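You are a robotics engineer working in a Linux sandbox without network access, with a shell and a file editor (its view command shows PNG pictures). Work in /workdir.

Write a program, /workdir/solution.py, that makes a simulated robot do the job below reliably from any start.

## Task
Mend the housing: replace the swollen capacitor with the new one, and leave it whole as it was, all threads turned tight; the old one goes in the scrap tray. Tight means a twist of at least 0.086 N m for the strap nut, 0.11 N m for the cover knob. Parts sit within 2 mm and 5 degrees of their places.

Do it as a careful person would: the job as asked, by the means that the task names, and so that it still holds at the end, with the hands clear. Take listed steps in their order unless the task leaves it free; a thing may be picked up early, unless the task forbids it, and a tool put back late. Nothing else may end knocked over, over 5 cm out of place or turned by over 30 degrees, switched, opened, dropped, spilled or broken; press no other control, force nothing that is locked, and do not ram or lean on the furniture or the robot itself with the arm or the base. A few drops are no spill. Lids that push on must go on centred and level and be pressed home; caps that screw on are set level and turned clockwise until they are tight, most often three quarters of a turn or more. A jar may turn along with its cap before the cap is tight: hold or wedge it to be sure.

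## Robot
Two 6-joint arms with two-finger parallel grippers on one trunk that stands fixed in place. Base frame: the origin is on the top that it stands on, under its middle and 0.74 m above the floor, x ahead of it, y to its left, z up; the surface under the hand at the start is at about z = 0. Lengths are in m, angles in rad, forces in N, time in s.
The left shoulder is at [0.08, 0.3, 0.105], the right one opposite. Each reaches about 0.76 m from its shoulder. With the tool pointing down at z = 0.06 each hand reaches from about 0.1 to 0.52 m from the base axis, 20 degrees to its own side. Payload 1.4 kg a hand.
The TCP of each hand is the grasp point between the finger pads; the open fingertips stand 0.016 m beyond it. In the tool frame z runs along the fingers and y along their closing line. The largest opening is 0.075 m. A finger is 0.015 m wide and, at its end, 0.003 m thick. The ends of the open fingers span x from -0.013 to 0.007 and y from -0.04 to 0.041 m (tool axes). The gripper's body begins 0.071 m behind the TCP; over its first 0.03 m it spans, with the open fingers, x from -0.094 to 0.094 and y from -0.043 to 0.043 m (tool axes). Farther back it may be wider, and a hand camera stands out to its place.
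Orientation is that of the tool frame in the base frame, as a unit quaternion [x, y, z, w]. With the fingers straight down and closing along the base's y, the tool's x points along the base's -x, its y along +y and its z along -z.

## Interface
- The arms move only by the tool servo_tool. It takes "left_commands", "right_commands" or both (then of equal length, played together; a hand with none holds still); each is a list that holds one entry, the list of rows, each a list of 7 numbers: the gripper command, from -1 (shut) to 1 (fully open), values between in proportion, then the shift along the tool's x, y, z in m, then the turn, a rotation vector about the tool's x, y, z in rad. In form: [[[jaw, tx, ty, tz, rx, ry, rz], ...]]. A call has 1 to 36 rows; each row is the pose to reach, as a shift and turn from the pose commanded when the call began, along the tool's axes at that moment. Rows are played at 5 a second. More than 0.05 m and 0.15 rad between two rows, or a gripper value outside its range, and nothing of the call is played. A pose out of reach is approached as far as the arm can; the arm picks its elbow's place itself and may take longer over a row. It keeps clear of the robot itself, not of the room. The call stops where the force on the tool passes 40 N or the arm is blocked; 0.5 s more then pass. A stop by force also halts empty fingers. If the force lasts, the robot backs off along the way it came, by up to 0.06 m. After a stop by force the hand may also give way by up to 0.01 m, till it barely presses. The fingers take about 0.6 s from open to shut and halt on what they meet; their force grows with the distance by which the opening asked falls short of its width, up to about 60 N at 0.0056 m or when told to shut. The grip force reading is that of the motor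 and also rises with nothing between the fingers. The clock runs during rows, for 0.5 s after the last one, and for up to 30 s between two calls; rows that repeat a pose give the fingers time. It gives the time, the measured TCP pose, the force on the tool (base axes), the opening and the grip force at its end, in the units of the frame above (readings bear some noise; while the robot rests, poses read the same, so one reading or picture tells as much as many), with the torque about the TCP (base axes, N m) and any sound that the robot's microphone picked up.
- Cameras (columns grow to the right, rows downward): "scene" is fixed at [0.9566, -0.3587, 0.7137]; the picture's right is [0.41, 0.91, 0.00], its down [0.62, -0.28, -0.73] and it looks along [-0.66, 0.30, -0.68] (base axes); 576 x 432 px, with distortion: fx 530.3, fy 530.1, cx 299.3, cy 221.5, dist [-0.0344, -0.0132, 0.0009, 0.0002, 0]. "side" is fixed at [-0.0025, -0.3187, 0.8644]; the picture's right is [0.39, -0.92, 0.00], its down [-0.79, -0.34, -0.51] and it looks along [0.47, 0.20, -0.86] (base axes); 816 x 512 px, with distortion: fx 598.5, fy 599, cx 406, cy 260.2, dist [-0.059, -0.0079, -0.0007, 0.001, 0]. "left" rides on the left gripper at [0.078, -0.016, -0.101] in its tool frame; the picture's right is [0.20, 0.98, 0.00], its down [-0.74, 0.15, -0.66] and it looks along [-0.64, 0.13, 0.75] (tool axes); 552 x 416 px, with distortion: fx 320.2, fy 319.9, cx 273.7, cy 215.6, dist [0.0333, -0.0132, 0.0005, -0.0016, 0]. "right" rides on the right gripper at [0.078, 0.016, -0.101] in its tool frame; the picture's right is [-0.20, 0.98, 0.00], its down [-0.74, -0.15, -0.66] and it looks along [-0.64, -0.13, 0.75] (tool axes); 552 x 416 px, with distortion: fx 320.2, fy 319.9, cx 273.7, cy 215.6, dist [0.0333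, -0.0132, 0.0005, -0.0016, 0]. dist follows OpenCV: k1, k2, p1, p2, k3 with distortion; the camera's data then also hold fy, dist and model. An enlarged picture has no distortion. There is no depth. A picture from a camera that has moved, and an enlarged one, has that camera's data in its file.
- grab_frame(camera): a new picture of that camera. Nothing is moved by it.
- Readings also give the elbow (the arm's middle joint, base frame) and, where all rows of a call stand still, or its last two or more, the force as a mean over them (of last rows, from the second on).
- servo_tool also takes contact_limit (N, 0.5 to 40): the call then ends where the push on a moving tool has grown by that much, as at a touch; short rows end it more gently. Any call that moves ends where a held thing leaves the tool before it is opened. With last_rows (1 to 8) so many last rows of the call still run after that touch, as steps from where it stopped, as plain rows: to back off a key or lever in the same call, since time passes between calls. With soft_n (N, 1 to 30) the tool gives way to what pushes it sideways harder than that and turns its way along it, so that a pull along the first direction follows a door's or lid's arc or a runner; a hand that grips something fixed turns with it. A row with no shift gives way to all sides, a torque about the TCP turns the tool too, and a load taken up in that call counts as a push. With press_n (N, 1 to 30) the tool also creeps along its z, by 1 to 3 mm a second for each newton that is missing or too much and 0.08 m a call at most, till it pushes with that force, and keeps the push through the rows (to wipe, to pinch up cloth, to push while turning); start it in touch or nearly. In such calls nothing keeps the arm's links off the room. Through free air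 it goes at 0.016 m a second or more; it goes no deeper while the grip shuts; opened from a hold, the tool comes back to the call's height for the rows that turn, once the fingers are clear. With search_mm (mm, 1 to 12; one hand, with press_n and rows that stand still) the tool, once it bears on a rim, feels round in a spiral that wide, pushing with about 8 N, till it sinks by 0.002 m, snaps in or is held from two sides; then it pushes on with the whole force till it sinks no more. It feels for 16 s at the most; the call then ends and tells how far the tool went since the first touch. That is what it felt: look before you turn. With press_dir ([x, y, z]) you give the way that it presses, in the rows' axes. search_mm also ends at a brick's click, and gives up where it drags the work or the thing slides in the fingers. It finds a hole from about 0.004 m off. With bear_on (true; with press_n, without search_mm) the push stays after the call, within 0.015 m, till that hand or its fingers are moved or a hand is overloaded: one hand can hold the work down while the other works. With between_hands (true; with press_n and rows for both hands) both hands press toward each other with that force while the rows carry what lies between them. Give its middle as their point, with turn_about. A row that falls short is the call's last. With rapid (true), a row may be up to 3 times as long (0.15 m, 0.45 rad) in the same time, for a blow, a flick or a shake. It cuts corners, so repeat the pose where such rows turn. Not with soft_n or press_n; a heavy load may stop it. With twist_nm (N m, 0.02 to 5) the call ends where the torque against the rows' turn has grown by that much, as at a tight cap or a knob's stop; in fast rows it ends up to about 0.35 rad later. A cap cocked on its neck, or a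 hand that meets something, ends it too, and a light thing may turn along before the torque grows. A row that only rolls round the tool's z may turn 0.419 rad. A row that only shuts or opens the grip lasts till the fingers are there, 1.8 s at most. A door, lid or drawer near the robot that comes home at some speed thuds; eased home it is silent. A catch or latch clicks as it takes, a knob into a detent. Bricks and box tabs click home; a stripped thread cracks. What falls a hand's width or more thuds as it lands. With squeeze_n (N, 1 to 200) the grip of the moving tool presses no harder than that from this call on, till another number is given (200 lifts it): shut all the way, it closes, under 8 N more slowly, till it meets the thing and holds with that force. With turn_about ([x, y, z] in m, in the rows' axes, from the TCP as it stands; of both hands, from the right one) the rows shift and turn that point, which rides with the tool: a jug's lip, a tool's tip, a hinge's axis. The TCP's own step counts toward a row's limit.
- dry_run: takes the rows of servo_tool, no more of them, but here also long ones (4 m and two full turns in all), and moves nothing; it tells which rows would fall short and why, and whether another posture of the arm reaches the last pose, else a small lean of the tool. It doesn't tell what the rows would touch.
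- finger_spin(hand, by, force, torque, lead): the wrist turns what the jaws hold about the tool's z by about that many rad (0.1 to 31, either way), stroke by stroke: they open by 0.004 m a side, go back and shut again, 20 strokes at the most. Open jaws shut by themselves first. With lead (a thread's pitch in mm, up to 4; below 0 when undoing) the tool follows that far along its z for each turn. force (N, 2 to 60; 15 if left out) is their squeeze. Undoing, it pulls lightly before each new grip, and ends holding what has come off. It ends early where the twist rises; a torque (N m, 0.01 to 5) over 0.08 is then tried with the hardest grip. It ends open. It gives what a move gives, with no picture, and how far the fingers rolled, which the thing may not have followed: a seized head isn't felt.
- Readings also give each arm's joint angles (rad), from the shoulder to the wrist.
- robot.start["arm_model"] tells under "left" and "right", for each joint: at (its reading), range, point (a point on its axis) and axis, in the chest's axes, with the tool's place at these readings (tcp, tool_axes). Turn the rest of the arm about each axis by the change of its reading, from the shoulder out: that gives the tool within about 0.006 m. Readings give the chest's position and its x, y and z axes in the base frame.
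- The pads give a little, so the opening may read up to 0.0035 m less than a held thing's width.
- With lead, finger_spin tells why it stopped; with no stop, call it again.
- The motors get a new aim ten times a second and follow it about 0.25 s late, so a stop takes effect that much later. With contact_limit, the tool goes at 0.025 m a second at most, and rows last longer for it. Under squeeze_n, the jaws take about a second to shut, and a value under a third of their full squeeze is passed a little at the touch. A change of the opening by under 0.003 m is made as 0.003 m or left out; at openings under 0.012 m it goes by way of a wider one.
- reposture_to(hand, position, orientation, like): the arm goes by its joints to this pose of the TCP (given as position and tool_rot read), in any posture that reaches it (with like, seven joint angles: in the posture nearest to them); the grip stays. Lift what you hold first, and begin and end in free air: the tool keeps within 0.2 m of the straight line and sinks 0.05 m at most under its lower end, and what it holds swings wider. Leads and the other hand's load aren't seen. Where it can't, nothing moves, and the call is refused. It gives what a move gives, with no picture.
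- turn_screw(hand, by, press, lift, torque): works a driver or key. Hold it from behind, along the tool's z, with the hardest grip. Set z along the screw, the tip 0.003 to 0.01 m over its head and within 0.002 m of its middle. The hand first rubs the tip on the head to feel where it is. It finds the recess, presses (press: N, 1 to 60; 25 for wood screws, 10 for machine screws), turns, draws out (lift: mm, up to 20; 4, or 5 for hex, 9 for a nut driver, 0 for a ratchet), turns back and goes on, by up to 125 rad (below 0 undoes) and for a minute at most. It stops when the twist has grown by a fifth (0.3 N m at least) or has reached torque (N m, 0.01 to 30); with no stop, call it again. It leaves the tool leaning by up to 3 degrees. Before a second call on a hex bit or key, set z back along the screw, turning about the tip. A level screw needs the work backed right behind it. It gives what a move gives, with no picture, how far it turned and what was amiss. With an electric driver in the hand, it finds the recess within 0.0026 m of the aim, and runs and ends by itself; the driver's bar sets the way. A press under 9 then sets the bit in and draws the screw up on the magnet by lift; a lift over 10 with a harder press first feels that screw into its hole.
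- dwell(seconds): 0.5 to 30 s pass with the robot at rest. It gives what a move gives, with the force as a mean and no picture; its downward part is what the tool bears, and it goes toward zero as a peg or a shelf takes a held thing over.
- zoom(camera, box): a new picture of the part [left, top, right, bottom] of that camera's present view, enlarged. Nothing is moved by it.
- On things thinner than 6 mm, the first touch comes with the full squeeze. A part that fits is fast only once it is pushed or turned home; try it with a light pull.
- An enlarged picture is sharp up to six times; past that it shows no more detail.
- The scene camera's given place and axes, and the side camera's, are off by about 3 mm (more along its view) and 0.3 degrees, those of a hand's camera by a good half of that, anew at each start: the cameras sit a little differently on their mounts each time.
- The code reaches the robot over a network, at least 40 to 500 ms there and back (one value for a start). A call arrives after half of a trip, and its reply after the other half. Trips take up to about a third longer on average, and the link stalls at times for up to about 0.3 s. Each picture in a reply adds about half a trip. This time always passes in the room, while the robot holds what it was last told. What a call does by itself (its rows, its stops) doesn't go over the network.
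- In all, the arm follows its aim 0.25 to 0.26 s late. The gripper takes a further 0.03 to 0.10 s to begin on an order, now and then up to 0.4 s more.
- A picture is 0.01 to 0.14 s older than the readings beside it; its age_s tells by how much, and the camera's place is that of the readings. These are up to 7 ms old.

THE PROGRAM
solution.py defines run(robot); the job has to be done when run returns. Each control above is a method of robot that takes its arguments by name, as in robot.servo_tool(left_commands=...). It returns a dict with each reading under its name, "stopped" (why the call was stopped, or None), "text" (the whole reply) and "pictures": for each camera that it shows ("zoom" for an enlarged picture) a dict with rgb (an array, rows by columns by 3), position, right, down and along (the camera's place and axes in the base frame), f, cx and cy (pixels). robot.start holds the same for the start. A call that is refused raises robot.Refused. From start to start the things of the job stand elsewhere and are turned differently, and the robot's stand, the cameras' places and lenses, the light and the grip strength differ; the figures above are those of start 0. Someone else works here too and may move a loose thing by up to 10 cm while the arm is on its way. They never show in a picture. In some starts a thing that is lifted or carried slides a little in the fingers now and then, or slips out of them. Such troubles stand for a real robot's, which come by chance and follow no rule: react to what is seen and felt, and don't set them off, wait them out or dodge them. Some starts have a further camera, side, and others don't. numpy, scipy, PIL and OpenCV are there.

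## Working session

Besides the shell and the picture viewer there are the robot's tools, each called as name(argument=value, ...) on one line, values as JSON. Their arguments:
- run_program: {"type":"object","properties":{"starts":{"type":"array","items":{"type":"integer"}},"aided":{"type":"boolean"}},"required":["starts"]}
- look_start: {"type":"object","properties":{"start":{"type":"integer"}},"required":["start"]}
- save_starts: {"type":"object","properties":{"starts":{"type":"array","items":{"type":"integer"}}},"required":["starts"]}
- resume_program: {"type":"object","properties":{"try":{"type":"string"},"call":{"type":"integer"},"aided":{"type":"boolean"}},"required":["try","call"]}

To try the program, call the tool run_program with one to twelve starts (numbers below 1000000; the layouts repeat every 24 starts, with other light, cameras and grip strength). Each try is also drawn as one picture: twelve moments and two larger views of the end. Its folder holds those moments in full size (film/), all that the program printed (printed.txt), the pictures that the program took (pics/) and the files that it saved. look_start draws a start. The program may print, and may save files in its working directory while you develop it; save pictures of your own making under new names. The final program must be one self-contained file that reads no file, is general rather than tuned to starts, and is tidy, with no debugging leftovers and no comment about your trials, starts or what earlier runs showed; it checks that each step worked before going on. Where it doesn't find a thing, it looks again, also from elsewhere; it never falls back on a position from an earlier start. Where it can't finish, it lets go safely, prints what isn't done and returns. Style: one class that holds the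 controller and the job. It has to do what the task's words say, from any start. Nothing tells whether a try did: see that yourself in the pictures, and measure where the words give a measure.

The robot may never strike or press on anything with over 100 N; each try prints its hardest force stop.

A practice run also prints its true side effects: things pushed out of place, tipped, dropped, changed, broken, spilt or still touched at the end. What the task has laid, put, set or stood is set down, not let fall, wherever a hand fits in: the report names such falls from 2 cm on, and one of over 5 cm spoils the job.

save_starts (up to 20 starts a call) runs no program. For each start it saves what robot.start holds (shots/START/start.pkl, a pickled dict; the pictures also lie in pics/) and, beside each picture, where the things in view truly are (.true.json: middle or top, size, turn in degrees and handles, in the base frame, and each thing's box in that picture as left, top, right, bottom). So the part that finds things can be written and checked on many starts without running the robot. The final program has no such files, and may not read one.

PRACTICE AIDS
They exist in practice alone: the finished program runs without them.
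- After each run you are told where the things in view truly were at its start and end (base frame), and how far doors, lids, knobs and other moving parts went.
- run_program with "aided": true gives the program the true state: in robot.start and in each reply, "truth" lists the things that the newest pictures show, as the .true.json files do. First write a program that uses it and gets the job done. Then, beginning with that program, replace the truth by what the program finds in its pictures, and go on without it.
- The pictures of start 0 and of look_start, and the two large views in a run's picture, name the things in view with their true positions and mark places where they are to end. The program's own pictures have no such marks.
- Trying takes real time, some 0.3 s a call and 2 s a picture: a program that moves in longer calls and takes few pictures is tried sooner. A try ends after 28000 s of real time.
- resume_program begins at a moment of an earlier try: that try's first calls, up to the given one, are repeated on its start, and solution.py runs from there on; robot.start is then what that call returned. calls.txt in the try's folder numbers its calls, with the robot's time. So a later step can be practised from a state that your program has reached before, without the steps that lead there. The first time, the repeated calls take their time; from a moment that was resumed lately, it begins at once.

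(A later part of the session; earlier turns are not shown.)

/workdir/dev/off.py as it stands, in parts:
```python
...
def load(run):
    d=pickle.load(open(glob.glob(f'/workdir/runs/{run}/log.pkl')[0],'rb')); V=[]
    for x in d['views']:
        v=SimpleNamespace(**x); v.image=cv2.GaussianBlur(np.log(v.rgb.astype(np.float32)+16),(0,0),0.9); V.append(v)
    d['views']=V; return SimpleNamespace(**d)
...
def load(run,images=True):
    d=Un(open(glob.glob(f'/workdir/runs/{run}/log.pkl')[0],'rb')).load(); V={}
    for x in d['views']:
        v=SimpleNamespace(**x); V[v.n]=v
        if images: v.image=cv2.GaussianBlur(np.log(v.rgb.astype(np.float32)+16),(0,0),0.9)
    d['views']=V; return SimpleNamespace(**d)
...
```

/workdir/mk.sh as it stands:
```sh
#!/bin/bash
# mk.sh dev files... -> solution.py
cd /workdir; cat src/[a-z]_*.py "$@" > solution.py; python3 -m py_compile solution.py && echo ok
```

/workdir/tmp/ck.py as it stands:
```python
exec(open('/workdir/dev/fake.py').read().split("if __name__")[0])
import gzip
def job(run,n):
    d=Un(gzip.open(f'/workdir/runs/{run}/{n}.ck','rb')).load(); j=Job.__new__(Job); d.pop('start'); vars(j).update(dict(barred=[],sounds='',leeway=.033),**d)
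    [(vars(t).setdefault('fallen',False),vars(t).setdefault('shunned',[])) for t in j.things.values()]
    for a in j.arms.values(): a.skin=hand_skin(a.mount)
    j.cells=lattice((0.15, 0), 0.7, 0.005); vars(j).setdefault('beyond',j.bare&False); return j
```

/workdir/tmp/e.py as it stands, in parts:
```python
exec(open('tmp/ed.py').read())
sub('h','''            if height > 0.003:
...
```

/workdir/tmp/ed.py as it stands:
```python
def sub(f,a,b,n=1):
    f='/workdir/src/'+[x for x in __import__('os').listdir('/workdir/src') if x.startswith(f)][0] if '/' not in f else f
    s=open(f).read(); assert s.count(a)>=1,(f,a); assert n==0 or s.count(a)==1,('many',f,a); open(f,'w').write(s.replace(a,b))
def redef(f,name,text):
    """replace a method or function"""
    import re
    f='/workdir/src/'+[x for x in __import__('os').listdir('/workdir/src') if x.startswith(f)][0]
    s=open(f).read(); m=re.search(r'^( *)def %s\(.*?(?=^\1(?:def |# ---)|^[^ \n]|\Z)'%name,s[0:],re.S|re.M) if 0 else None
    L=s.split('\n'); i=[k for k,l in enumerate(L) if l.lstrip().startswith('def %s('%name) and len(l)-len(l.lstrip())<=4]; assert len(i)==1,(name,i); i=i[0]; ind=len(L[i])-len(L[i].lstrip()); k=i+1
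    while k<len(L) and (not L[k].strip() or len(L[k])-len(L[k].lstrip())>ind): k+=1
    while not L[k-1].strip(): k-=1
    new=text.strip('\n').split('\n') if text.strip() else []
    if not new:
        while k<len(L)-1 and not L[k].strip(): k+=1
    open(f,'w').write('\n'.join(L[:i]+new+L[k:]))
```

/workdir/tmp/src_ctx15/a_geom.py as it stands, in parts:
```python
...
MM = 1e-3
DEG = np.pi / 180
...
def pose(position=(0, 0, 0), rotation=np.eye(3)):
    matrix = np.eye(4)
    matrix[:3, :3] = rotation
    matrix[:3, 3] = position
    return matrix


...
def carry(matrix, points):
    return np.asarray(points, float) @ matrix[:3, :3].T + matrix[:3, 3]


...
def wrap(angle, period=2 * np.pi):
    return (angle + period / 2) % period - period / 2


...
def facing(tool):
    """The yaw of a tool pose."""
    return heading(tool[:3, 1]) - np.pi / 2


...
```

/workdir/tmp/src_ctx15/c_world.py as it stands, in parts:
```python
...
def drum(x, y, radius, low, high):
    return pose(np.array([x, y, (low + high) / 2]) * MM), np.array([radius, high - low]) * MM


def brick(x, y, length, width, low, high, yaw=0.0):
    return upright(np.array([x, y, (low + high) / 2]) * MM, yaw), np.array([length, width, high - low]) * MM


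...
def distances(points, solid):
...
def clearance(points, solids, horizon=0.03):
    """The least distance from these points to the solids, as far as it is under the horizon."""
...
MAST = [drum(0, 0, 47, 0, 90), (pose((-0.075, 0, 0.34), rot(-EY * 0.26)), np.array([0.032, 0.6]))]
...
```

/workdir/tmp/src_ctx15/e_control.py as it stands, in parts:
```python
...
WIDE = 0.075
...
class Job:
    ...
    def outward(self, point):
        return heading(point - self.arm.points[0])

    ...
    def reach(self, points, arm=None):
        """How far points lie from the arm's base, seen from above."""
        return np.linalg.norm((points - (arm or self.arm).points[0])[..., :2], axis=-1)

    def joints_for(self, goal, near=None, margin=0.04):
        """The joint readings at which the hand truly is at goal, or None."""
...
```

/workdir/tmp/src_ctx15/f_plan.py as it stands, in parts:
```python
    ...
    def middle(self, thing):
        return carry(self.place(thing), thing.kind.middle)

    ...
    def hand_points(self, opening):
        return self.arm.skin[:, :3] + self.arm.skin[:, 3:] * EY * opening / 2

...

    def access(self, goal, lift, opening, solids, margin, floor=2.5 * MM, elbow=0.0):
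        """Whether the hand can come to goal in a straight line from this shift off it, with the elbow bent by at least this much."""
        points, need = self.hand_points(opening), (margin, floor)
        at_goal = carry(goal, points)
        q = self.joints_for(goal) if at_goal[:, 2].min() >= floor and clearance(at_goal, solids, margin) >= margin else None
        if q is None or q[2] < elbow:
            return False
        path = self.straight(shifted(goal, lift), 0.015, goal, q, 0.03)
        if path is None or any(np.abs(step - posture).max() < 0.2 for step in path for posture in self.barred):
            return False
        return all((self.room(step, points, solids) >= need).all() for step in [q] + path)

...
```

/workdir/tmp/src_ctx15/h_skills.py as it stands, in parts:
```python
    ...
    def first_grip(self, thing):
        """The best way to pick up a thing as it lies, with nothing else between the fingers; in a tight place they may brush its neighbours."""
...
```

```bash
cd /workdir && cat src/g_find.py
```

```text
    # -------------------------------------------------------------- looking

    def look(self, point=None, radius=None):
        """A view from the hand, enlarged to this radius round a point if one is given, with the fingers masked."""
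        side, lens = self.arm.side, self.arm.lens
        if point is None:
            picture = self.robot.grab_frame(camera=side)["pictures"][side]
        else:
            lens.pose = self.tool() @ self.camera_mount()
            half = max(radius * lens.focal[0] / np.linalg.norm(point - lens.pose[:3, 3]), lens.size[1] / 12)
            half = np.minimum(half * lens.size / lens.size[1], lens.size / 2)
            middle = np.clip(project(lens, point), half, lens.size - half)
            picture = self.robot.zoom(camera=side, box=[int(round(value)) for value in np.r_[middle - half, middle + half]])["pictures"]["zoom"]
        view = make_view(picture)
        view.q, view.sense, view.gap = self.joints(), self.arm.sense, self.gap()
        view.read = view.pose @ inverse(self.arm.mount)
        self.place_view(view)
        for solid in finger_solids(view.gap):
            paint(view, view.blind, carry(view.tool, solid), 0.011 * view.focal[0])
        return view

    def place_view(self, view):
        view.tool = self.true_pose(view.q, view.read, view.sense)
        view.pose = view.tool @ self.camera_mount()

    def room_views(self):
        """A new view from each fixed camera, with the robot and the leaflet masked."""
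        robot = MAST + [(place, 0.7 * size) for arm in self.arms.values() for place, size in self.links(arm)]
        cameras = [camera for camera in ("scene", "side") if camera in self.robot.start["pictures"]]
        return [masked(make_view(self.robot.grab_frame(camera=camera)["pictures"][camera]), robot) for camera in cameras]

    def without_decoys(self, view, thing):
        """The view with the leaflet and the other things of this one's colour masked; the switch has a button of brass."""
        others = [other for other in self.things.values() if other is not thing and other.sure and other.holder != "hand"
                  and other.kind.colour in (None, thing.kind.colour) and not (other.holder == "housing" and self.closed() and other.name != "knob")]
        solids = [solid for other in others for solid in self.solids(other)[:1 if other.kind is LEAFLET else None]]
        if thing.kind.colour == "brass" and not self.closed():
            solids.append((self.housing() @ SWITCH[0], SWITCH[1]))
        return masked(view, [(place, size + 0.004) for place, size in solids])

    def closed(self):
        return "cover" not in self.things or self.things["cover"].holder == "housing"

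    def find_camera(self):
        """Find from the outline of the open fingers where the camera sits on the hand."""
        view = self.look(self.tool()[:3, 3], 0.045)
        view.pose, view.blind = self.arm.mount, np.zeros_like(view.blind)
        shape = finger_outline(view.gap)
        place, _ = slide_shape(view, shape, np.eye(4), 5 * MM)
        fit = fit_shape([view], shape, place, np.r_[[3 * MM] * 3, [1e-5] * 3], np.array([2, 1, 0.6, 0.5]) * MM, np.eye(4))
        if fit.support > 0.7:
            self.arm.lens_shift = -fit.place[:3, 3]
        return fit.support > 0.7

    def map_table(self, views):
        """Map the table's top: the convex outline, up to its edges, of the even wood that these views show joined to the things on it."""
        side = int(len(self.cells) ** 0.5)
        marks = np.array([self.middle(thing) * (1, 1, 0) for thing in self.things.values()] + [CENTRE])
        nearest = np.linalg.norm(self.cells[:, None] - marks, axis=2).min(1)
        top = self.bare | (nearest < 0.04)
        for view in views:
            grey = cv2.GaussianBlur(view.image.mean(-1), (0, 0), 1)
            even = np.hypot(*np.gradient(grey)) < 0.028
            wood = spot_values(view, cv2.medianBlur(tint(view, "wood"), 5) * even, self.cells, np.zeros((1, 2))) > 0.7
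            wood = cv2.morphologyEx(wood.reshape(side, side).astype(np.uint8), cv2.MORPH_OPEN, np.ones((7, 7), np.uint8))
            regions = cv2.connectedComponents(wood, connectivity=4)[1].ravel()
            top |= np.isin(regions, regions[(nearest < 0.1) & (regions > 0)])
        self.beyond |= ~within_edges(views, self.cells, marks)
        hull = cv2.convexHull(cv2.findNonZero((top & ~self.beyond).reshape(side, side).astype(np.uint8)))
        self.bare = cv2.fillConvexPoly(np.zeros((side, side), np.uint8), hull, 1).ravel() > 0

    def survey(self, views):
        """Look in these views for the things that have not been found yet; gives the names of those still missing."""
        things = self.things
        for name, kind in (("housing", HOUSING), ("leaflet", LEAFLET), ("tray", TRAY), ("new capacitor", CAPACITOR), ("board", BOARD)):
            if name in things:
                continue
            thing = new_thing(name, kind, sure=kind not in (CAPACITOR, BOARD))
            seen = [self.without_decoys(view, thing) for view in views]
            if kind is LEAFLET and "housing" in things:
                thing.local = find_leaflet(views, self.middle(things["housing"]))
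            elif kind is CAPACITOR:
                thing.local = next((pose(point) for point, score in find_patches(seen, kind) if score > 0.4), None)
            elif kind is BOARD and "new capacitor" in things:
                thing.local = find_flat(seen, kind, self.middle(things["new capacitor"]), 0.16)
            elif kind in (HOUSING, TRAY):
                thing.local = find_flat(seen, kind)
            if thing.local is not None:
                things[name] = thing
        return [name for name in ("housing", "leaflet", "tray", "new capacitor") if name not in things]

    def sight_housing(self, reach=4 * MM, view=None):
        """Look at the housing and correct the arm by it; tells whether it is within reach of where it should be."""
        place, closed = self.housing(), self.closed()
        view = view or self.look(place[:3, 3] + 0.045 * EZ, 0.08 + reach)
        view = masked(view, [(at, size + 0.002) for at, size in self.solids(self.held)] if self.held else [])
        shape = closed_outline if closed else open_outline([name for name, thing in self.things.items() if thing.holder == "housing"])
        spread, reaches = np.r_[[0.01] * 3, 0.04, 0.04, 0.1], np.array([4 if closed else 3, 2, 1, 0.8]) * MM
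        fit = seek(view, shape, place, reach, spread, reaches)
        if not closed and (not self.yaw_known or fit.support < 0.7 and reach > 0.02):
            fit = recognise(view, shape, [place @ upright(CENTRE, yaw) for yaw in np.arange(0, 2 * np.pi, 5 * DEG)], reach, spread, reaches)
        if fit.support < 0.7 or fit.count < 60:
            return False
        if not (closed or self.yaw_known):
            self.move_housing(upright(place[:3, 3], heading(fit.place[:3, 0])))
            cover = self.things["cover"]
            cover.seat = inverse(self.housing()) @ place @ cover.seat
            self.yaw_known = True
        elif len(self.sightings) > 4 and self.has_moved(view, fit):
            self.move_housing(fit.place)
        self.note(view, fit.place, fit.information)
        return True

    def has_moved(self, view, fit):
        """Whether a sighting puts the housing farther from its place than the arm's errors can explain."""
        change, fix = difference(fit.place, self.housing()), self.arm.fix.copy()
        self.note(view, fit.place, fit.information)
        self.arm.fix = fix
        self.place_view(view)
        return self.sightings.pop().misfit > 80 or np.linalg.norm(change[:2]) > 5 * MM or abs(change[5]) > 4 * DEG

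    def scan_housing(self, views):
        """Take the housing to stand where its rim shows best in these views."""
        place, shape = self.housing(), closed_outline if self.closed() else rim_outline
        fits = [scan(self.without_decoys(view, self.things["housing"]), shape, place, 0.12) for view in views]
        fit = max(fits, key=lambda entry: entry.support * (entry.count > 60))
        if fit.support > 0.6 and fit.count > 60:
            self.move_housing(upright(fit.place[:3, 3], heading(place[:3, 0])))

    def check_housing(self):
        """Make sure of the housing's place, and find it again if it has been moved."""
        if self.sight_housing() or self.sight_housing(0.025):
            return
        housing = self.things["housing"]
        housing.sure = False
        raise Mishap("the housing is not where it was")

    def sight(self, thing, reach=0.012):
        """Look at a thing on the table and take up its place; tells whether it is still there, or hidden."""
        place, kind = self.place(thing), thing.kind
        view = self.look(self.middle(thing), kind.size.max() * 0.6 + 0.008 + reach / 2)
        rise = min(0.06 * kind.size.max(), 0.003)
        spread = np.r_[0.008, 0.008, rise, 1e-3, 1e-3, 0.1] if self.standing(thing) else np.r_[0.006, 0.006, 0.004, 0.04, 0.04, 0.06]
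        fit = track(view, self.showing(thing), place, reach, spread)
        if fit.count <= 25:
            return True
        if fit.support < (0.7 if kind is COVER else 0.85):
            other = find_posture(view, kind, place)
            fit = other if other.support > fit.support + 0.1 and self.plausible(view, kind, other, 0.6) else fit
        if not self.plausible(view, kind, fit):
            return False
        self.adopt(thing, fit.place)
        return True

    def adopt(self, thing, place):
        """Take it that a thing lies on the table as it was seen."""
        if thing.kind.pitch and thing.sure and place[:3, 2] @ thing.local[:3, 2] < -0.5:
            place = overturned(thing.kind, place)
        place = aligned(thing.kind, place, thing.local)
        thing.fallen |= place[2, 2] < 0.7
        thing.local = upright(place[:3, 3], heading(place[:3, 0])) if place[2, 2] > (0.997 if thing.kind is COVER else 0.985) else place

    def check_face(self, thing):
        """Look from above at a nut or the knob that has fallen, to see which way up it stands."""
        if self.look_down(thing, thing.local[:3, 3]) and self.sight(thing) and self.standing(thing):
            if shows_underside(self.look(self.middle(thing), thing.kind.size.max() + 0.003), thing.kind, thing.local):
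                thing.local = overturned(thing.kind, thing.local)

    def check_seat(self, thing):
        """See whether a part that has slipped over its seat has dropped back onto it."""
        home, kind = self.home(thing), thing.kind
        if np.linalg.norm((thing.local - home)[:2, 3]) < 0.01:
            thing.local = shifted(home, kind.rest * EZ)
            if self.look_down(thing, home[:3, 3]) and self.sight(thing) and self.standing(thing):
                if np.linalg.norm((thing.local - home)[:3, 3] * (1, 1, 0.3)) < 0.005:
                    thing.holder, thing.local, thing.raised, thing.sure = "housing", thing.seat, kind.rest, True
                    raise Mishap(f"the {thing.name} has dropped back onto its seat")

    def showing(self, thing):
        """The shape of a thing on the table, less what its neighbours hide."""
        middle, kind = self.middle(thing)[None], thing.kind
        near = [solid for solid in self.obstacles(thing) if kind.size.min() * 0.6 < distances(middle, solid)[0] < 0.1]
        return screened(kind.outline, self.place(thing), near)

    def plausible(self, view, kind, fit, share=0.0):
        """Whether a fit has enough edges, with this share of its outline in view, and the thing's colour within them."""
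        place, size = kind.solids[0 if kind is COVER else -1]
        pixels = project(view, carry(fit.place, skin((place, 0.7 * size), size.max() / 4)))
        seen = in_sight(view, pixels)
        whole = len(kind.outline(carry(inverse(fit.place), view.pose[:3, 3])))
        coloured = seen.any() and sample(tint(view, kind.colour), pixels[seen]).mean() > 0.15
        return fit.support > 0.65 and fit.count > share * whole and (coloured or kind is STRAP and fit.place[2, 2] < -0.9 and fit.support > 0.72)

    def sight_held(self):
        """See how the thing lies in the fingers, keeping to how it was taken unless another way fits far better; tells whether that is clear."""
        thing, kind = self.held, self.held.kind
        view = self.look(self.middle(thing), kind.size.max() * 0.6 + 0.012)
        view.pose, pads = self.camera_mount(), np.array([0, 0, 0.01])
        firm = np.r_[2 * MM, 0.6 * MM, MM, 0.002, 0.002 if kind is COVER else 0.03, 0.005]
        loose = np.r_[4 * MM, 1.5 * MM, 4 * MM, 0.08, 0.12, 0.08]
        fit = track(view, kind.outline, thing.local, 0.005, firm if thing.square else loose)
        best, square, least = fit.support, thing.square, 0.5 if kind is COVER else 0.6
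        skews = [CENTRE] + [0.25 * sign * axis for axis in (EX, EZ) for sign in (1, -1)]
        for skew, turn in product(skews, (0, 0.15, -0.15, 0.35, -0.35, 0.6, -0.6)) if best < (least + 0.1 if square else 0.85) else ():
            place = pose(pads, rot(EY * turn) @ rot(skew)) @ pose(-pads) @ thing.local
            start = slide_shape(view, kind.outline, place, 0.012)[0]
            other = fit_shape([view], kind.outline, start, loose, np.array([3, 2, 1, 0.6]) * MM, place)
            change = difference(other.place @ inverse(thing.local) @ pose(pads), pose(pads))
            merit = other.support - 0.1 * thing.square - 0.2 * np.linalg.norm(change[3:]) - 8 * np.linalg.norm(change[:3])
            if merit > best and other.count > 20:
                fit, best, square = other, merit, False
        if fit.support > least:
            thing.local = fit.place
            thing.square = square or np.linalg.norm(difference(squared(kind, fit.place), fit.place)[3:]) < 3 * DEG
        return fit.support > least

    def sight_seated(self, thing):
        """How a part lies over its seat: its height and its tilt. One that is not there is taken to have fallen."""
        self.check_housing()
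        kind, place = thing.kind, shifted(self.home(thing), thing.raised * EZ)
        view = self.look(carry(place, kind.middle), kind.size.max() * 0.6 + 0.012)
        fit = track(view, self.showing(thing), place, 0.006, np.r_[0.3 * MM, 0.3 * MM, 4 * MM, 0.02, 0.02, 0.02])
        if fit.count > 25 and not self.plausible(view, kind, fit):
            self.lose(thing)
            raise Mishap(f"the {thing.name} is not in its place")
        return fit.place[2, 3] - self.home(thing)[2, 3], np.arccos(min(fit.place[2, 2], 1))

    def sight_flat(self, thing, view, reach, point=None):
        """Take up the place of the tray or the board from a view of the hand, and correct the arm by it."""
        place, fits = self.place(thing) if point is None else upright(point), []
        for span in (reach, 0.014):
            turns = [place @ upright(CENTRE, yaw) for yaw in np.arange(0, np.pi, 9 * DEG)]
            fits.append(recognise(view, thing.kind.outline, turns, span, np.r_[0.01, 0.01, 0.005, 0.02, 0.02, 0.1], np.array([6, 4, 2, 1.5]) * MM))
            place = flattened(fits[-1].place)
        fit = max(fits, key=lambda entry: entry.support)
        if fit.support < 0.6 or fit.count < 60:
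            return False
        thing.local, thing.sure = flattened(self.note(view, fit.place, fit.information, flat=True)), True
        return True

    def patches(self, thing, view, point, reach):
        """Places near a point at which the view shows the thing's colour."""
        return [foot for foot, _ in find_patches([self.without_decoys(view, thing)], thing.kind, point, reach, self.obstacles(thing))]

    def spot(self, thing, point):
        """Look for a part round this point, wherever its colour shows; gives its fit, or None, at each place in turn."""
        kind, wide, board = thing.kind, self.look(), self.things.get("board")
        if board and np.linalg.norm(self.middle(board) - point) < 0.13:
            self.sight_flat(board, wide, 0.025)
        feet = self.patches(thing, wide, point, 0.14)[:3]
        if kind is COVER or kind is STRAP and thing.fallen:
            feet.append(point if kind is COVER else find_overturned(masked(wide, self.obstacles(thing)), kind, point))
        for foot in feet:
            if np.linalg.norm((foot - point)[:2]) > 0.035 and self.look_down(thing, foot):
                point = foot
                foot = next(iter(self.patches(thing, self.look(), foot, 0.025)), foot)
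            yield self.make_out(thing, pose(foot))
        yield None

    def make_out(self, thing, place):
        """Look closely at how a part lies about this place; gives its best fit, or None."""
        kind, fits = thing.kind, []
        while len(fits) < 2 and not (fits and fits[0].support > 0.9):
            view = self.look(carry(place, kind.middle), kind.size.max() * 0.6 + 0.02)
            fit = find_posture(view, kind, place)
            if not self.plausible(view, kind, fit, 0.5 if kind is COVER else 0.6):
                break
            fits.append(fit)
            place = fit.place
        return max(fits, key=lambda entry: entry.support, default=None)

    def look_down(self, thing, point):
        """Bring the hand's camera over a point of the table, high enough for this thing; tells whether the arm got there."""
        distance = 0.19 if thing.kind is COVER else 0.13 if thing.kind is TRAY else 0.1
        return self.approach(self.vantages(point + 0.01 * EZ, distance)) is not None

    def clues(self, thing):
        """Places at which to look for a thing, the likeliest first."""
        last = self.middle(thing) * (1, 1, 0)
        yield grounded(last[None], self.obstacles(thing))[0]
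        for region in ((last, 0.2), ((0.15, 0), 0.7)):
            views = [self.without_decoys(view, thing) for view in self.room_views()]
            yield from (point for point, _ in find_patches(views, thing.kind, *region, self.obstacles(thing))[:2])
        yield from (last + 0.1 * level(turn) for turn in np.arange(6) * np.pi / 3)

    def locate(self, thing):
        """Find a part with the hand's camera, wherever it has got to; the longer the search, the poorer a fit will do."""
        if not self.held:
            self.set_jaw(WIDE)
        if thing.fallen:
            self.check_seat(thing)
        merit, place = -np.inf, None
        for count, fit in enumerate(fit for point in self.clues(thing) if self.look_down(thing, point) for fit in self.spot(thing, point)):
            if fit:
                failures = sum(np.linalg.norm(carry(fit.place, thing.kind.middle) - point) < 0.02 for point in thing.shunned)
                merit, place = max((merit, place), (fit.support - 0.1 * failures, fit.place), key=lambda entry: entry[0])
            if merit > 0.85 - 0.03 * count:
                break
        if place is None:
            raise Unfinished(f"the {thing.name} cannot be found")
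        self.adopt(thing, place)
        thing.sure = True

    def locate_tray(self, tray):
        for point in self.clues(tray):
            if self.look_down(tray, point):
                view = self.look()
                if any(self.sight_flat(tray, view, 0.04, foot) for foot in self.patches(tray, view, point, 0.14)[:3]):
                    return
        raise Unfinished("the tray cannot be found")
```

```bash
cd /workdir && cat > tmp/e1.py <<'E'
exec(open('tmp/ed.py').read())
sub('f','''        q = self.joints_for(goal) if at_goal[:, 2].min() >= floor and clearance(at_goal, solids, margin) >= margin else None
        if q is None or q[2] < elbow:
''','''        q = self.joints_for(goal) if at_goal[:, 2].min() >= floor and clearance(at_goal, solids, margin) >= margin else None
        if q is None or q[2] < elbow or not self.admitted(goal, min(margin, 0.003) + 0.005):
''')
sub('f','''    def access(self, goal''','''    def admitted(self, goal, margin):
        """Whether the robot, which keeps the whole span of the fingers off its own foot, lets the hand come to this pose."""
        x, y, _ = self.arm.points[0] / MM
        return clearance(carry(goal, self.hand_points(WIDE)), [brick(x, y, 90, 210, 0, 60), drum(x, y, 68, 0, 160)]) > margin

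    def access(self, goal''')
E
python3 tmp/e1.py; ./mk.sh; cat > tmp/t1.py <<'E'
exec(open('/workdir/tmp/ck.py').read())
import glob,os,time
np.set_printoptions(precision=3,suppress=True,linewidth=170)
for run in sys.argv[1:]:
  for n in (4,):
    j=job(run,n); new=j.things['new capacitor']; print(run,j.arm.side,j.middle(new),'r %.3f'%j.reach(j.middle(new)),new.local[2,:3])
    for flag in (0,1):
        if not flag: j.admitted=lambda g,m: True
        else: del j.admitted
        t=time.time()
        try: g,w,o=j.first_grip(new)
        except Mishap as e: print(e); continue
        x,y,_=j.arm.points[0]/MM
        print(flag,'lean %.0f roll %.0f'%(np.arccos(-g[2,2])/DEG,wrap(facing(g)-j.outward(g[:3,3]))/DEG),'w %.3f o %.3f'%(w,o),'cl %.0f'%(1e3*clearance(carry(g, j.hand_points(WIDE)), [brick(x, y, 90, 210, 0, 60), drum(x, y, 68, 0, 160)])),'%.1fs'%(time.time()-t))
E
ls -d runs/0[56]*_start{171,147,140,164,152,128,123,116,104} 2>/dev/null; python3 tmp/t1.py 061_start171 057_start140 061_start164
```

```text
ok
runs/056_start116
runs/057_start140
runs/057_start147
runs/058_start140
runs/058_start152
runs/059_start140
runs/060_start140
runs/061_start164
runs/061_start171
runs/062_start171
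runs/063_start171
061_start171 left [0.119 0.168 0.012] r 0.144 [ 0.381  0.924 -0.006]
0 lean 11 roll 79 w 0.037 o 0.053 cl -11 0.1s
1 lean 11 roll 56 w 0.037 o 0.064 cl 8 0.8s
057_start140 left [-0.131  0.108  0.019] r 0.271 [ 0.018 -1.    -0.006]
0 lean 10 roll 105 w 0.037 o 0.053 cl 30 0.1s
1 lean 10 roll 105 w 0.037 o 0.053 cl 30 0.1s
061_start164 left [-0.132  0.104  0.017] r 0.274 [ 0.117 -0.993 -0.006]
0 lean 11 roll 106 w 0.037 o 0.053 cl 30 0.1s
1 lean 11 roll 106 w 0.037 o 0.053 cl 30 0.1s
```

```bash
cd /workdir && grep -c . runs/057_start140/printed.txt; grep -n "Trying\|Stopped" runs/057_start140/printed.txt | head -20; grep -n "robot's body" runs/057_start140/calls.txt | head -5; cat tmp/b.sh; cat dev/mix.py | head -80
```

```text
6
1:Trying again: the fingers missed the new capacitor.
2:Trying again: the fingers missed the new capacitor.
3:Trying again: the fingers missed the new capacitor.
4:Trying again: the fingers missed the new capacitor.
5:Trying again: the fingers missed the new capacitor.
cd /workdir; for d in runs/$1_start*; do echo "-- ${d#runs/} $(tail -1 $d/trace.txt) mis>60: $(grep -o "mis [0-9]*" $d/trace.txt | awk '$2>60{printf $2" "}') press: $(grep -c 'hang_on' $d/trace.txt)/$(grep -c 'plug_in' $d/trace.txt)/$(grep -c 'rests$' $d/trace.txt)/$(grep -c ' close$' $d/trace.txt) grasps $(grep -c ' grasp ' $d/trace.txt)"; grep -E '!!|DROP' $d/trace.txt | cut -c1-150; done


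# ---- development only
import pickle, time, traceback, glob, io, os, gzip
np.set_printoptions(precision=1, suppress=True, linewidth=170)
KINDS={k:globals()[k] for k in 'HOUSING TRAY BOARD LEAFLET COVER KNOB NUT STRAP CAPACITOR SWOLLEN'.split()}
class Pk(pickle.Pickler):
    def persistent_id(s,o): return next((k for k,v in KINDS.items() if v is o),None)
class Un(pickle.Unpickler):
    def persistent_load(s,k): return KINDS[k]
class Cut(Exception): pass
class Proxy:
    def __init__(s,robot): s.r=robot; s.start=robot.start; s.Refused=robot.Refused; s.n=0; s.truth={}
    def __getattr__(s,k):
        f=getattr(s.r,k)
        def g(**a):
            if s.n>MAXCALL: raise Cut()
            r=f(**a); s.n+=1
            for k,t in enumerate(r.get('truth') or []): s.truth[t['name']+(str(k%2) if 'nut' in t['name'] else '')]=t
            return r
        return g
FITS=[]; _fit=fit_shape
def fit_shape(views,shape,*a,**k):
    f=_fit(views,shape,*a,**k); f.view=views[0]; f.shape=shape; FITS.append(f); del FITS[:-200]; return f
TRACE=open('trace.txt','w'); LOG=open('log.pkl','wb'); LASTV=[None]
def record(*x): Pk(LOG).dump(x); LOG.flush()
class Dev(Job):
    def __init__(s,robot,resume=None):
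        robot=Proxy(robot); s.first=0; s.nv=0; s.t0=time.time()
        if resume:
            d=Un(gzip.open('/workdir/runs/%s/%d.ck'%resume,'rb')).load(); robot.start=dict(robot.start,**d.pop('start')); robot.n=d.pop('n'); vars(s).update(dict(barred=[],sounds='',leeway=.033),**d); [(vars(t).setdefault('misses',0),vars(t).setdefault('shunned',[]),vars(t).setdefault('doubts',0),vars(t).setdefault('fallen',True if t.holder=='table' and t.local is not None and (t.local[2,2]<.7 or not t.sure) else False)) for t in s.things.values()]; s.robot=robot; s.first=resume[1]+(resume[0]<'039' and resume[1]>2)
            for a in s.arms.values(): a.skin=hand_skin(a.mount)
            s.cells=lattice((0.15, 0), 0.7, 0.005); vars(s).setdefault('beyond',s.bare&False)
        else: super().__init__(robot)
    def log(s,*a): print('%d %.0f'%(s.robot.n,s.reading['t']),*a,file=TRACE,flush=True)
    def checkpoint(s,name):
        d={k:v for k,v in vars(s).items() if k not in('robot','t0','cells')}; d['reading']={k:v for k,v in s.reading.items() if k!='pictures'}
        for a in s.arms.values(): a.lens.rgb=a.lens.image=a.lens.blind=None
        with gzip.open('%s.ck'%name,'wb',1) as f: Pk(f).dump(dict(d,start=dict(s.robot.start,pictures=dict.fromkeys(s.robot.start['pictures'])),n=s.robot.n))
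    def steps(s):
        def wrap_(k,words,step):
            def f(*a):
                if s.first<=k:
                    s.first=k+1; s.checkpoint(k); s.log('== STEP',k,words,'real %.0f'%(time.time()-s.t0))
                try: return step(*a)
                except (Mishap,Unfinished) as e:
                    s.log('!!',type(e).__name__,str(e)[:90],'@','>'.join(x.name for x in traceback.extract_tb(e.__traceback__)[1:] if x.name not in('g','f'))); s.checkpoint(100+s.robot.n); raise
            return f
        return [(w,wrap_(k,w,st),*n) for k,(w,st,*n) in enumerate(super().steps())][s.first:LAST]
    def look(s,*a,**k):
        v=super().look(*a,**k); v.n=s.nv=s.nv+1; v.call=s.robot.n; LASTV[0]=v
        d={k:x for k,x in vars(v).items() if k not in('image','rgb','blind')}
        record('view',dict(d,rgb=cv2.imencode('.png',v.rgb)[1],blind=cv2.imencode('.png',v.blind)[1],mount=s.camera_mount(),truth=s.robot.truth)); return v
    def command(s,rows,bound=False,**o):
        try: return super().command(rows,bound,**o)
        finally:
            r=s.reading; h=s.arm.side; extra=[l for l in r['text'].split('\n') if 'heard' in l or 'short' in l]
            record('call',dict(n=s.robot.n,side=h,rows=rows,o=o,tool=s.tool(),lead=s.arm.lead,housing=s.housing(),rd={k:v for k,v in r.items() if k not in('pictures','truth')}))
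            if extra or r['stopped'] and 'torque grew' not in r['stopped']: s.log('   call',str(r['stopped'])[:70],*[x[-90:] for x in extra],'F',np.array(r[h+'_wrist_force']))
    def play(s,path,jaw=None,**o):
        who=sys._getframe(1).f_code.co_name; who='lift' if who=='draw_back' and sys._getframe(3).f_code.co_name=='draw_out' else 'seat' if who=='slide' and sys._getframe(2).f_code.co_name=='seat' else who
        if DROP and s.held and len(path)>1+(who=='approach') and who in('approach','lift','seat'):
            if not hasattr(s,'rng'): s.rng=np.random.default_rng(int(s.robot.start['pictures']['scene']['rgb'].sum())+SEED if s.robot.start['pictures']['scene'] else SEED); s.drops=0
            if s.drops<DROP['most'] and s.rng.random()<DROP.get(s.held.name.split()[0],0)*DROP.get(who,1):
                s.drops+=1; k=s.rng.integers(1,len(path)); super().play(path[:k]); s.log(' DROP',who,s.held.name,s.middle(s.held)*1e3)
                s.robot.servo_tool(**{s.arm.side+'_commands':[[[jaw_for(s.gap()+.008),0,0,0,0,0,0]]]}); s.set_jaw(); s.set_jaw(); path=path[k:]
        return super().play(path,jaw,**o)
    def press(s,goal,depth,*a,**k):
        h=super().press(goal,depth,*a,**k); s.log('  press %.0f -> %.1f'%(depth*1e3,h*1e3),'off',difference(s.tool(),goal)[:2]*1e3,'F',s.value('wrist_force'),sys._getframe(1).f_code.co_name); return h
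    def follow(s,poses,**o):
        r=super().follow(poses,**o)
        if sys._getframe(1).f_code.co_name=='close': s.log('  rock h %.1f'%((s.tool()[2,3]-poses[-1][2,3])*1e3+1),'F',s.value('wrist_force'))
        return r
    def grasp(s,t,w):
        s.log(' grasp',t.name,'lean %.0f r %.0f elbow %.2f'%(np.arccos(-s.tool()[2,2])/DEG,s.reach(s.tool()[:3,3])*1e3,s.joints()[2]),'tip',carry(inverse(s.place(t))@s.tool(),TIP)*1e3,(inverse(s.place(t))@s.tool())[:3,1]*100)
        super().grasp(t,w); s.log('   gap %.1f/%.1f'%(s.gap()*1e3,w*1e3))
    def missed(s,t,w): s.log('   MISS gap %.1f/%.1f'%(s.gap()*1e3,w*1e3)); super().missed(t,w)
    def reach_into(s,t,aim): s.log('  reach_into'); super().reach_into(t,aim)
    def turning_range(s,t):
        r=super().turning_range(t); s.log('  range lean %.2f span %.2f'%(r[0],r[2]-r[1])); return r
```

```bash
cd /workdir && sed -n 1,70p runs/057_start140/trace.txt | cut -c1-170; python3 - <<'E'
exec(open('/workdir/tmp/ck.py').read())
d=load('057_start140',False); j=job('057_start140',4); np.set_printoptions(precision=0,suppress=True)
x,y,_=j.arm.points[0]/MM
for c in d.calls[:130]:
    if 'body' in c['rd']['text']:
        P=carry(c['tool'],j.hand_points(WIDE))
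        print(c['n'],c['tool'][:3,3]*1e3,[round(1e3*distances(P,s).min()) for s in [brick(x, y, 90, 210, 0, 60), drum(x, y, 68, 0, 160)]+MAST],[l[-100:] for l in c['rd']['text'].split('\n') if 'body' in l])
E
```

```text
0 0 == STEP 0 find the things real 0
2 0 == STEP 1 choose an arm real 18
3 11 == STEP 2 measure the housing real 21
6 14   find_camera   sup 0.98 n84 v1
7 14   sight_housing  housing d[ 3.4 -0.2  0. ] r[0. 0. 0.] sup 0.96 n130 v2 err[-1.  1. -1.] mis 4
9 17   sight_housing  housing d[ 1. -1.  0.] r[ 0.  0. -0.] sup 0.96 n133 v3 err[ 0.  0. -1.] mis 0
11 22   sight_housing  housing d[-0.2  0.2  0. ] r[ 0.  0. -0.] sup 0.97 n139 v4 err[ 0.  0. -1.] mis 1
13 25   sight_housing  housing d[ 0.5 -1.2  0. ] r[ 0.   0.  -0.4] sup 0.97 n135 v5 err[ 1. -1. -1.] mis 5
13 25 == STEP 3 find the new capacitor real 33
16 36   sight_flat  board d[7.7 6.4 0. ] r[ 0.   0.  -1.9] sup 0.83 n210 v6 err[4. 9. 0.]
17 36   make_out  new capacitor d[20.7 -7.  19.1] r[-81.  -46.9  45.1] sup 0.93 n119 v7 err[ 2. 10. -2.] tilt 90/90
17 36   spot  new capacitor d[20.7 -7.  19.1] r[-81.  -46.9  45.1] err[ 2. 10. -2.] tilt 90/90
17 36 == STEP 4 stand the new capacitor ready real 55
22 46   sight  new capacitor d[ 0.1 -2.  -0.4] r[-0.1  1.  -0.1] sup 1.00 n123 v8 err[ 2.  8. -2.] tilt 90/90
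24 48   sight  new capacitor d[ 0.2  0.1 -0.1] r[0.9 1.1 0.2] sup 1.00 n102 v9 err[ 2.  8. -2.] tilt 88/90
28 52  grasp new capacitor lean 10 r 275 elbow 2.12 tip [-0.4  0.4 24.1] [100.    0.2   0. ]
29 53    gap 37.2/37.5
31 55   sight_held  new capacitor d[-0.7  0.2 -1.8] r[ 0.  -0.6 -0.1] sup 1.00 n54 v10
33 71   sight_held  new capacitor d[ 0.3 -0.   0. ] r[-0.   1.   0.1] sup 1.00 n54 v11
35 74   press 4 -> 1.1 off [-0.5  1. ] F [0.1 0.9 8.3] <genexpr>
35 74  release new capacitor table [192.1 190.   10.8] tilt 89
39 77   sight  new capacitor d[ 0.2  0.5 -0.5] r[-0.1 -1.   0.3] sup 1.00 n123 v12 err[4. 0. 0.] tilt 90/90
42 82   sight  new capacitor d[-0.1  1.5 -0.2] r[ 0.7 -0.3  0.3] sup 1.00 n102 v13 err[4. 2. 0.] tilt 90/90
44 83   sight  new capacitor d[-0.5 -0.6 -0.7] r[-0.   0.  -0.2] sup 1.00 n102 v14 err[ 4.  1. -1.] tilt 90/90
54 94    MISS gap 53.1/37.5
56 96 !! Mishap the fingers missed the new capacitor @ prepare>stand_up>pick>missed>missed
60 100   check_seat  new capacitor d[0. 0. 0.] r[0. 0. 0.] err[ 4.  1. -1.] tilt 90/90
63 105   make_out  new capacitor d[-0.8 -1.6  1.1] r[ 0.1  0.4 -0.1] sup 0.94 n133 v16 err[ 3. -0.  1.] tilt 90/90
63 105   spot  new capacitor d[-0.8 -1.6  1.1] r[ 0.1  0.4 -0.1] err[ 3. -0.  1.] tilt 90/90
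66 110   sight  new capacitor d[ 2.   0.4 -0.1] r[-0.9 -0.2  0.1] sup 1.00 n125 v17 err[ 5. -0.  0.] tilt 90/90
68 111   sight  new capacitor d[ 0.1 -0.1  0.4] r[-0.1  0.2 -0. ] sup 1.00 n123 v18 err[ 5. -0.  1.] tilt 89/90
73 116  grasp new capacitor lean 0 r 159 elbow 2.44 tip [-0.3 -0.4 24.7] [100.   -0.8  -0.1]
74 118    gap 37.2/37.5
76 119   sight_held  new capacitor d[-0.3  0.1 -0.3] r[ 0.  -0.8 -0.2] sup 1.00 n79 v19
78 123   sight_held  new capacitor d[-0.   0.1  0. ] r[ 0.  -0.1 -0.1] sup 0.99 n79 v20
80 126   press 4 -> 0.8 off [-1.3  0.9] F [2.4 2.2 8.7] <genexpr>
80 126  release new capacitor table [191.7 190.1  10.7] tilt 90
84 129   sight  new capacitor d[-1.2  0.7 -0.2] r[-1.   0.2 -0.4] sup 0.98 n126 v21 err[ 3. -0.  1.] tilt 89/90
87 134   sight  new capacitor d[ 0.2  1.7 -0.5] r[ 1.2 -0.1  0.3] sup 0.99 n102 v22 err[ 4.  1. -0.] tilt 90/90
89 136   sight  new capacitor d[-0.5 -0.6 -0.1] r[ 0.  -0.1  0.1] sup 0.97 n102 v23 err[ 3.  1. -0.] tilt 90/90
99 147    MISS gap 53.1/37.5
102 150 !! Mishap the fingers missed the new capacitor @ prepare>stand_up>pick>missed>missed
106 154   check_seat  new capacitor d[0. 0. 0.] r[0. 0. 0.] err[ 3.  1. -0.] tilt 90/90
109 160   make_out  new capacitor d[-0.6 -1.7  0.6] r[-0.1  0.3 -0.2] sup 0.95 n133 v25 err[ 3. -1.  1.] tilt 90/90
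109 160   spot  new capacitor d[-0.6 -1.7  0.6] r[-0.1  0.3 -0.2] err[ 3. -1.  1.] tilt 90/90
112 164   sight  new capacitor d[1.6 0.1 0.1] r[-0.6  0.   0.2] sup 0.99 n125 v26 err[ 4. -1.  1.] tilt 89/90
114 166   sight  new capacitor d[0.6 0.3 0.1] r[-0.1  0.2 -0. ] sup 1.00 n123 v27 err[ 5. -0.  1.] tilt 89/90
116 168  grasp new capacitor lean 1 r 157 elbow 2.44 tip [ 0.4  0.3 24.3] [100.   -1.1   0.3]
117 170    gap 37.2/37.5
119 171   sight_held  new capacitor d[ 0.   0.2 -0.9] r[ 0.  -0.8 -0.3] sup 0.99 n80 v28
121 175   sight_held  new capacitor d[0.  0.1 0. ] r[ 0.  -0.1 -0.1] sup 1.00 n80 v29
123 178   press 4 -> 0.8 off [-3.   2.6] F [0.1 2.4 9. ] <genexpr>
123 178  release new capacitor table [189.9 191.7  10.7] tilt 90
127 181   sight  new capacitor d[-1.4  1.   0.1] r[-0.6  0.2 -0.1] sup 1.00 n125 v30 err[4. 1. 1.] tilt 89/90
130 187   sight  new capacitor d[-0.1  1.1 -1. ] r[ 0.7 -0.3  0.4] sup 1.00 n102 v31 err[ 3.  2. -0.] tilt 90/90
132 188   sight  new capacitor d[ 0.  -0.4 -0.1] r[ 0.  -0.  -0.3] sup 1.00 n102 v32 err[ 3.  1. -0.] tilt 90/90
142 199    MISS gap 53.1/37.5
145 203 !! Mishap the fingers missed the new capacitor @ prepare>stand_up>pick>missed>missed
149 207   check_seat  new capacitor d[0. 0. 0.] r[0. 0. 0.] err[ 3.  1. -0.] tilt 90/90
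152 212   make_out  new capacitor d[-1.1 -1.9  0.7] r[ 0.1  0.4 -0.2] sup 0.94 n133 v34 err[ 2. -1.  1.] tilt 90/90
152 212   spot  new capacitor d[-1.1 -1.9  0.7] r[ 0.1  0.4 -0.2] err[ 2. -1.  1.] tilt 90/90
155 216   sight  new capacitor d[2.  0.4 0.2] r[-0.9 -0.1  0.2] sup 0.99 n125 v35 err[ 4. -0.  1.] tilt 90/90
157 218   sight  new capacitor d[0.2 0.3 0.1] r[-0.1  0.2 -0.1] sup 1.00 n123 v36 err[5. 0. 1.] tilt 89/90
160 221  grasp new capacitor lean 0 r 155 elbow 2.45 tip [-0.3  0.  24.4] [100.   -0.5  -0. ]
161 223    gap 37.2/37.5
163 224   sight_held  new capacitor d[ 0.8  0.1 -0.4] r[ 0.  -0.7 -0. ] sup 0.99 n82 v37
165 228   sight_held  new capacitor d[-0.  0.  0.] r[ 0. -0. -0.] sup 1.00 n82 v38
167 231   press 4 -> 0.9 off [-1.7  1.2] F [-0.1  1.1  8.7] <genexpr>
167 231  release new capacitor table [191.3 190.1  10.7] tilt 90
171 234   sight  new capacitor d[-0.8  0.7 -0.1] r[-1.1 -0.2 -0.1] sup 0.98 n126 v39 err[4. 0. 1.] tilt 89/90
```

```bash
cd /workdir && echo "MAXCALL=2200" > tmp/cfg.py; ./mk.sh dev/mix.py tmp/cfg.py
```

```text
ok
```

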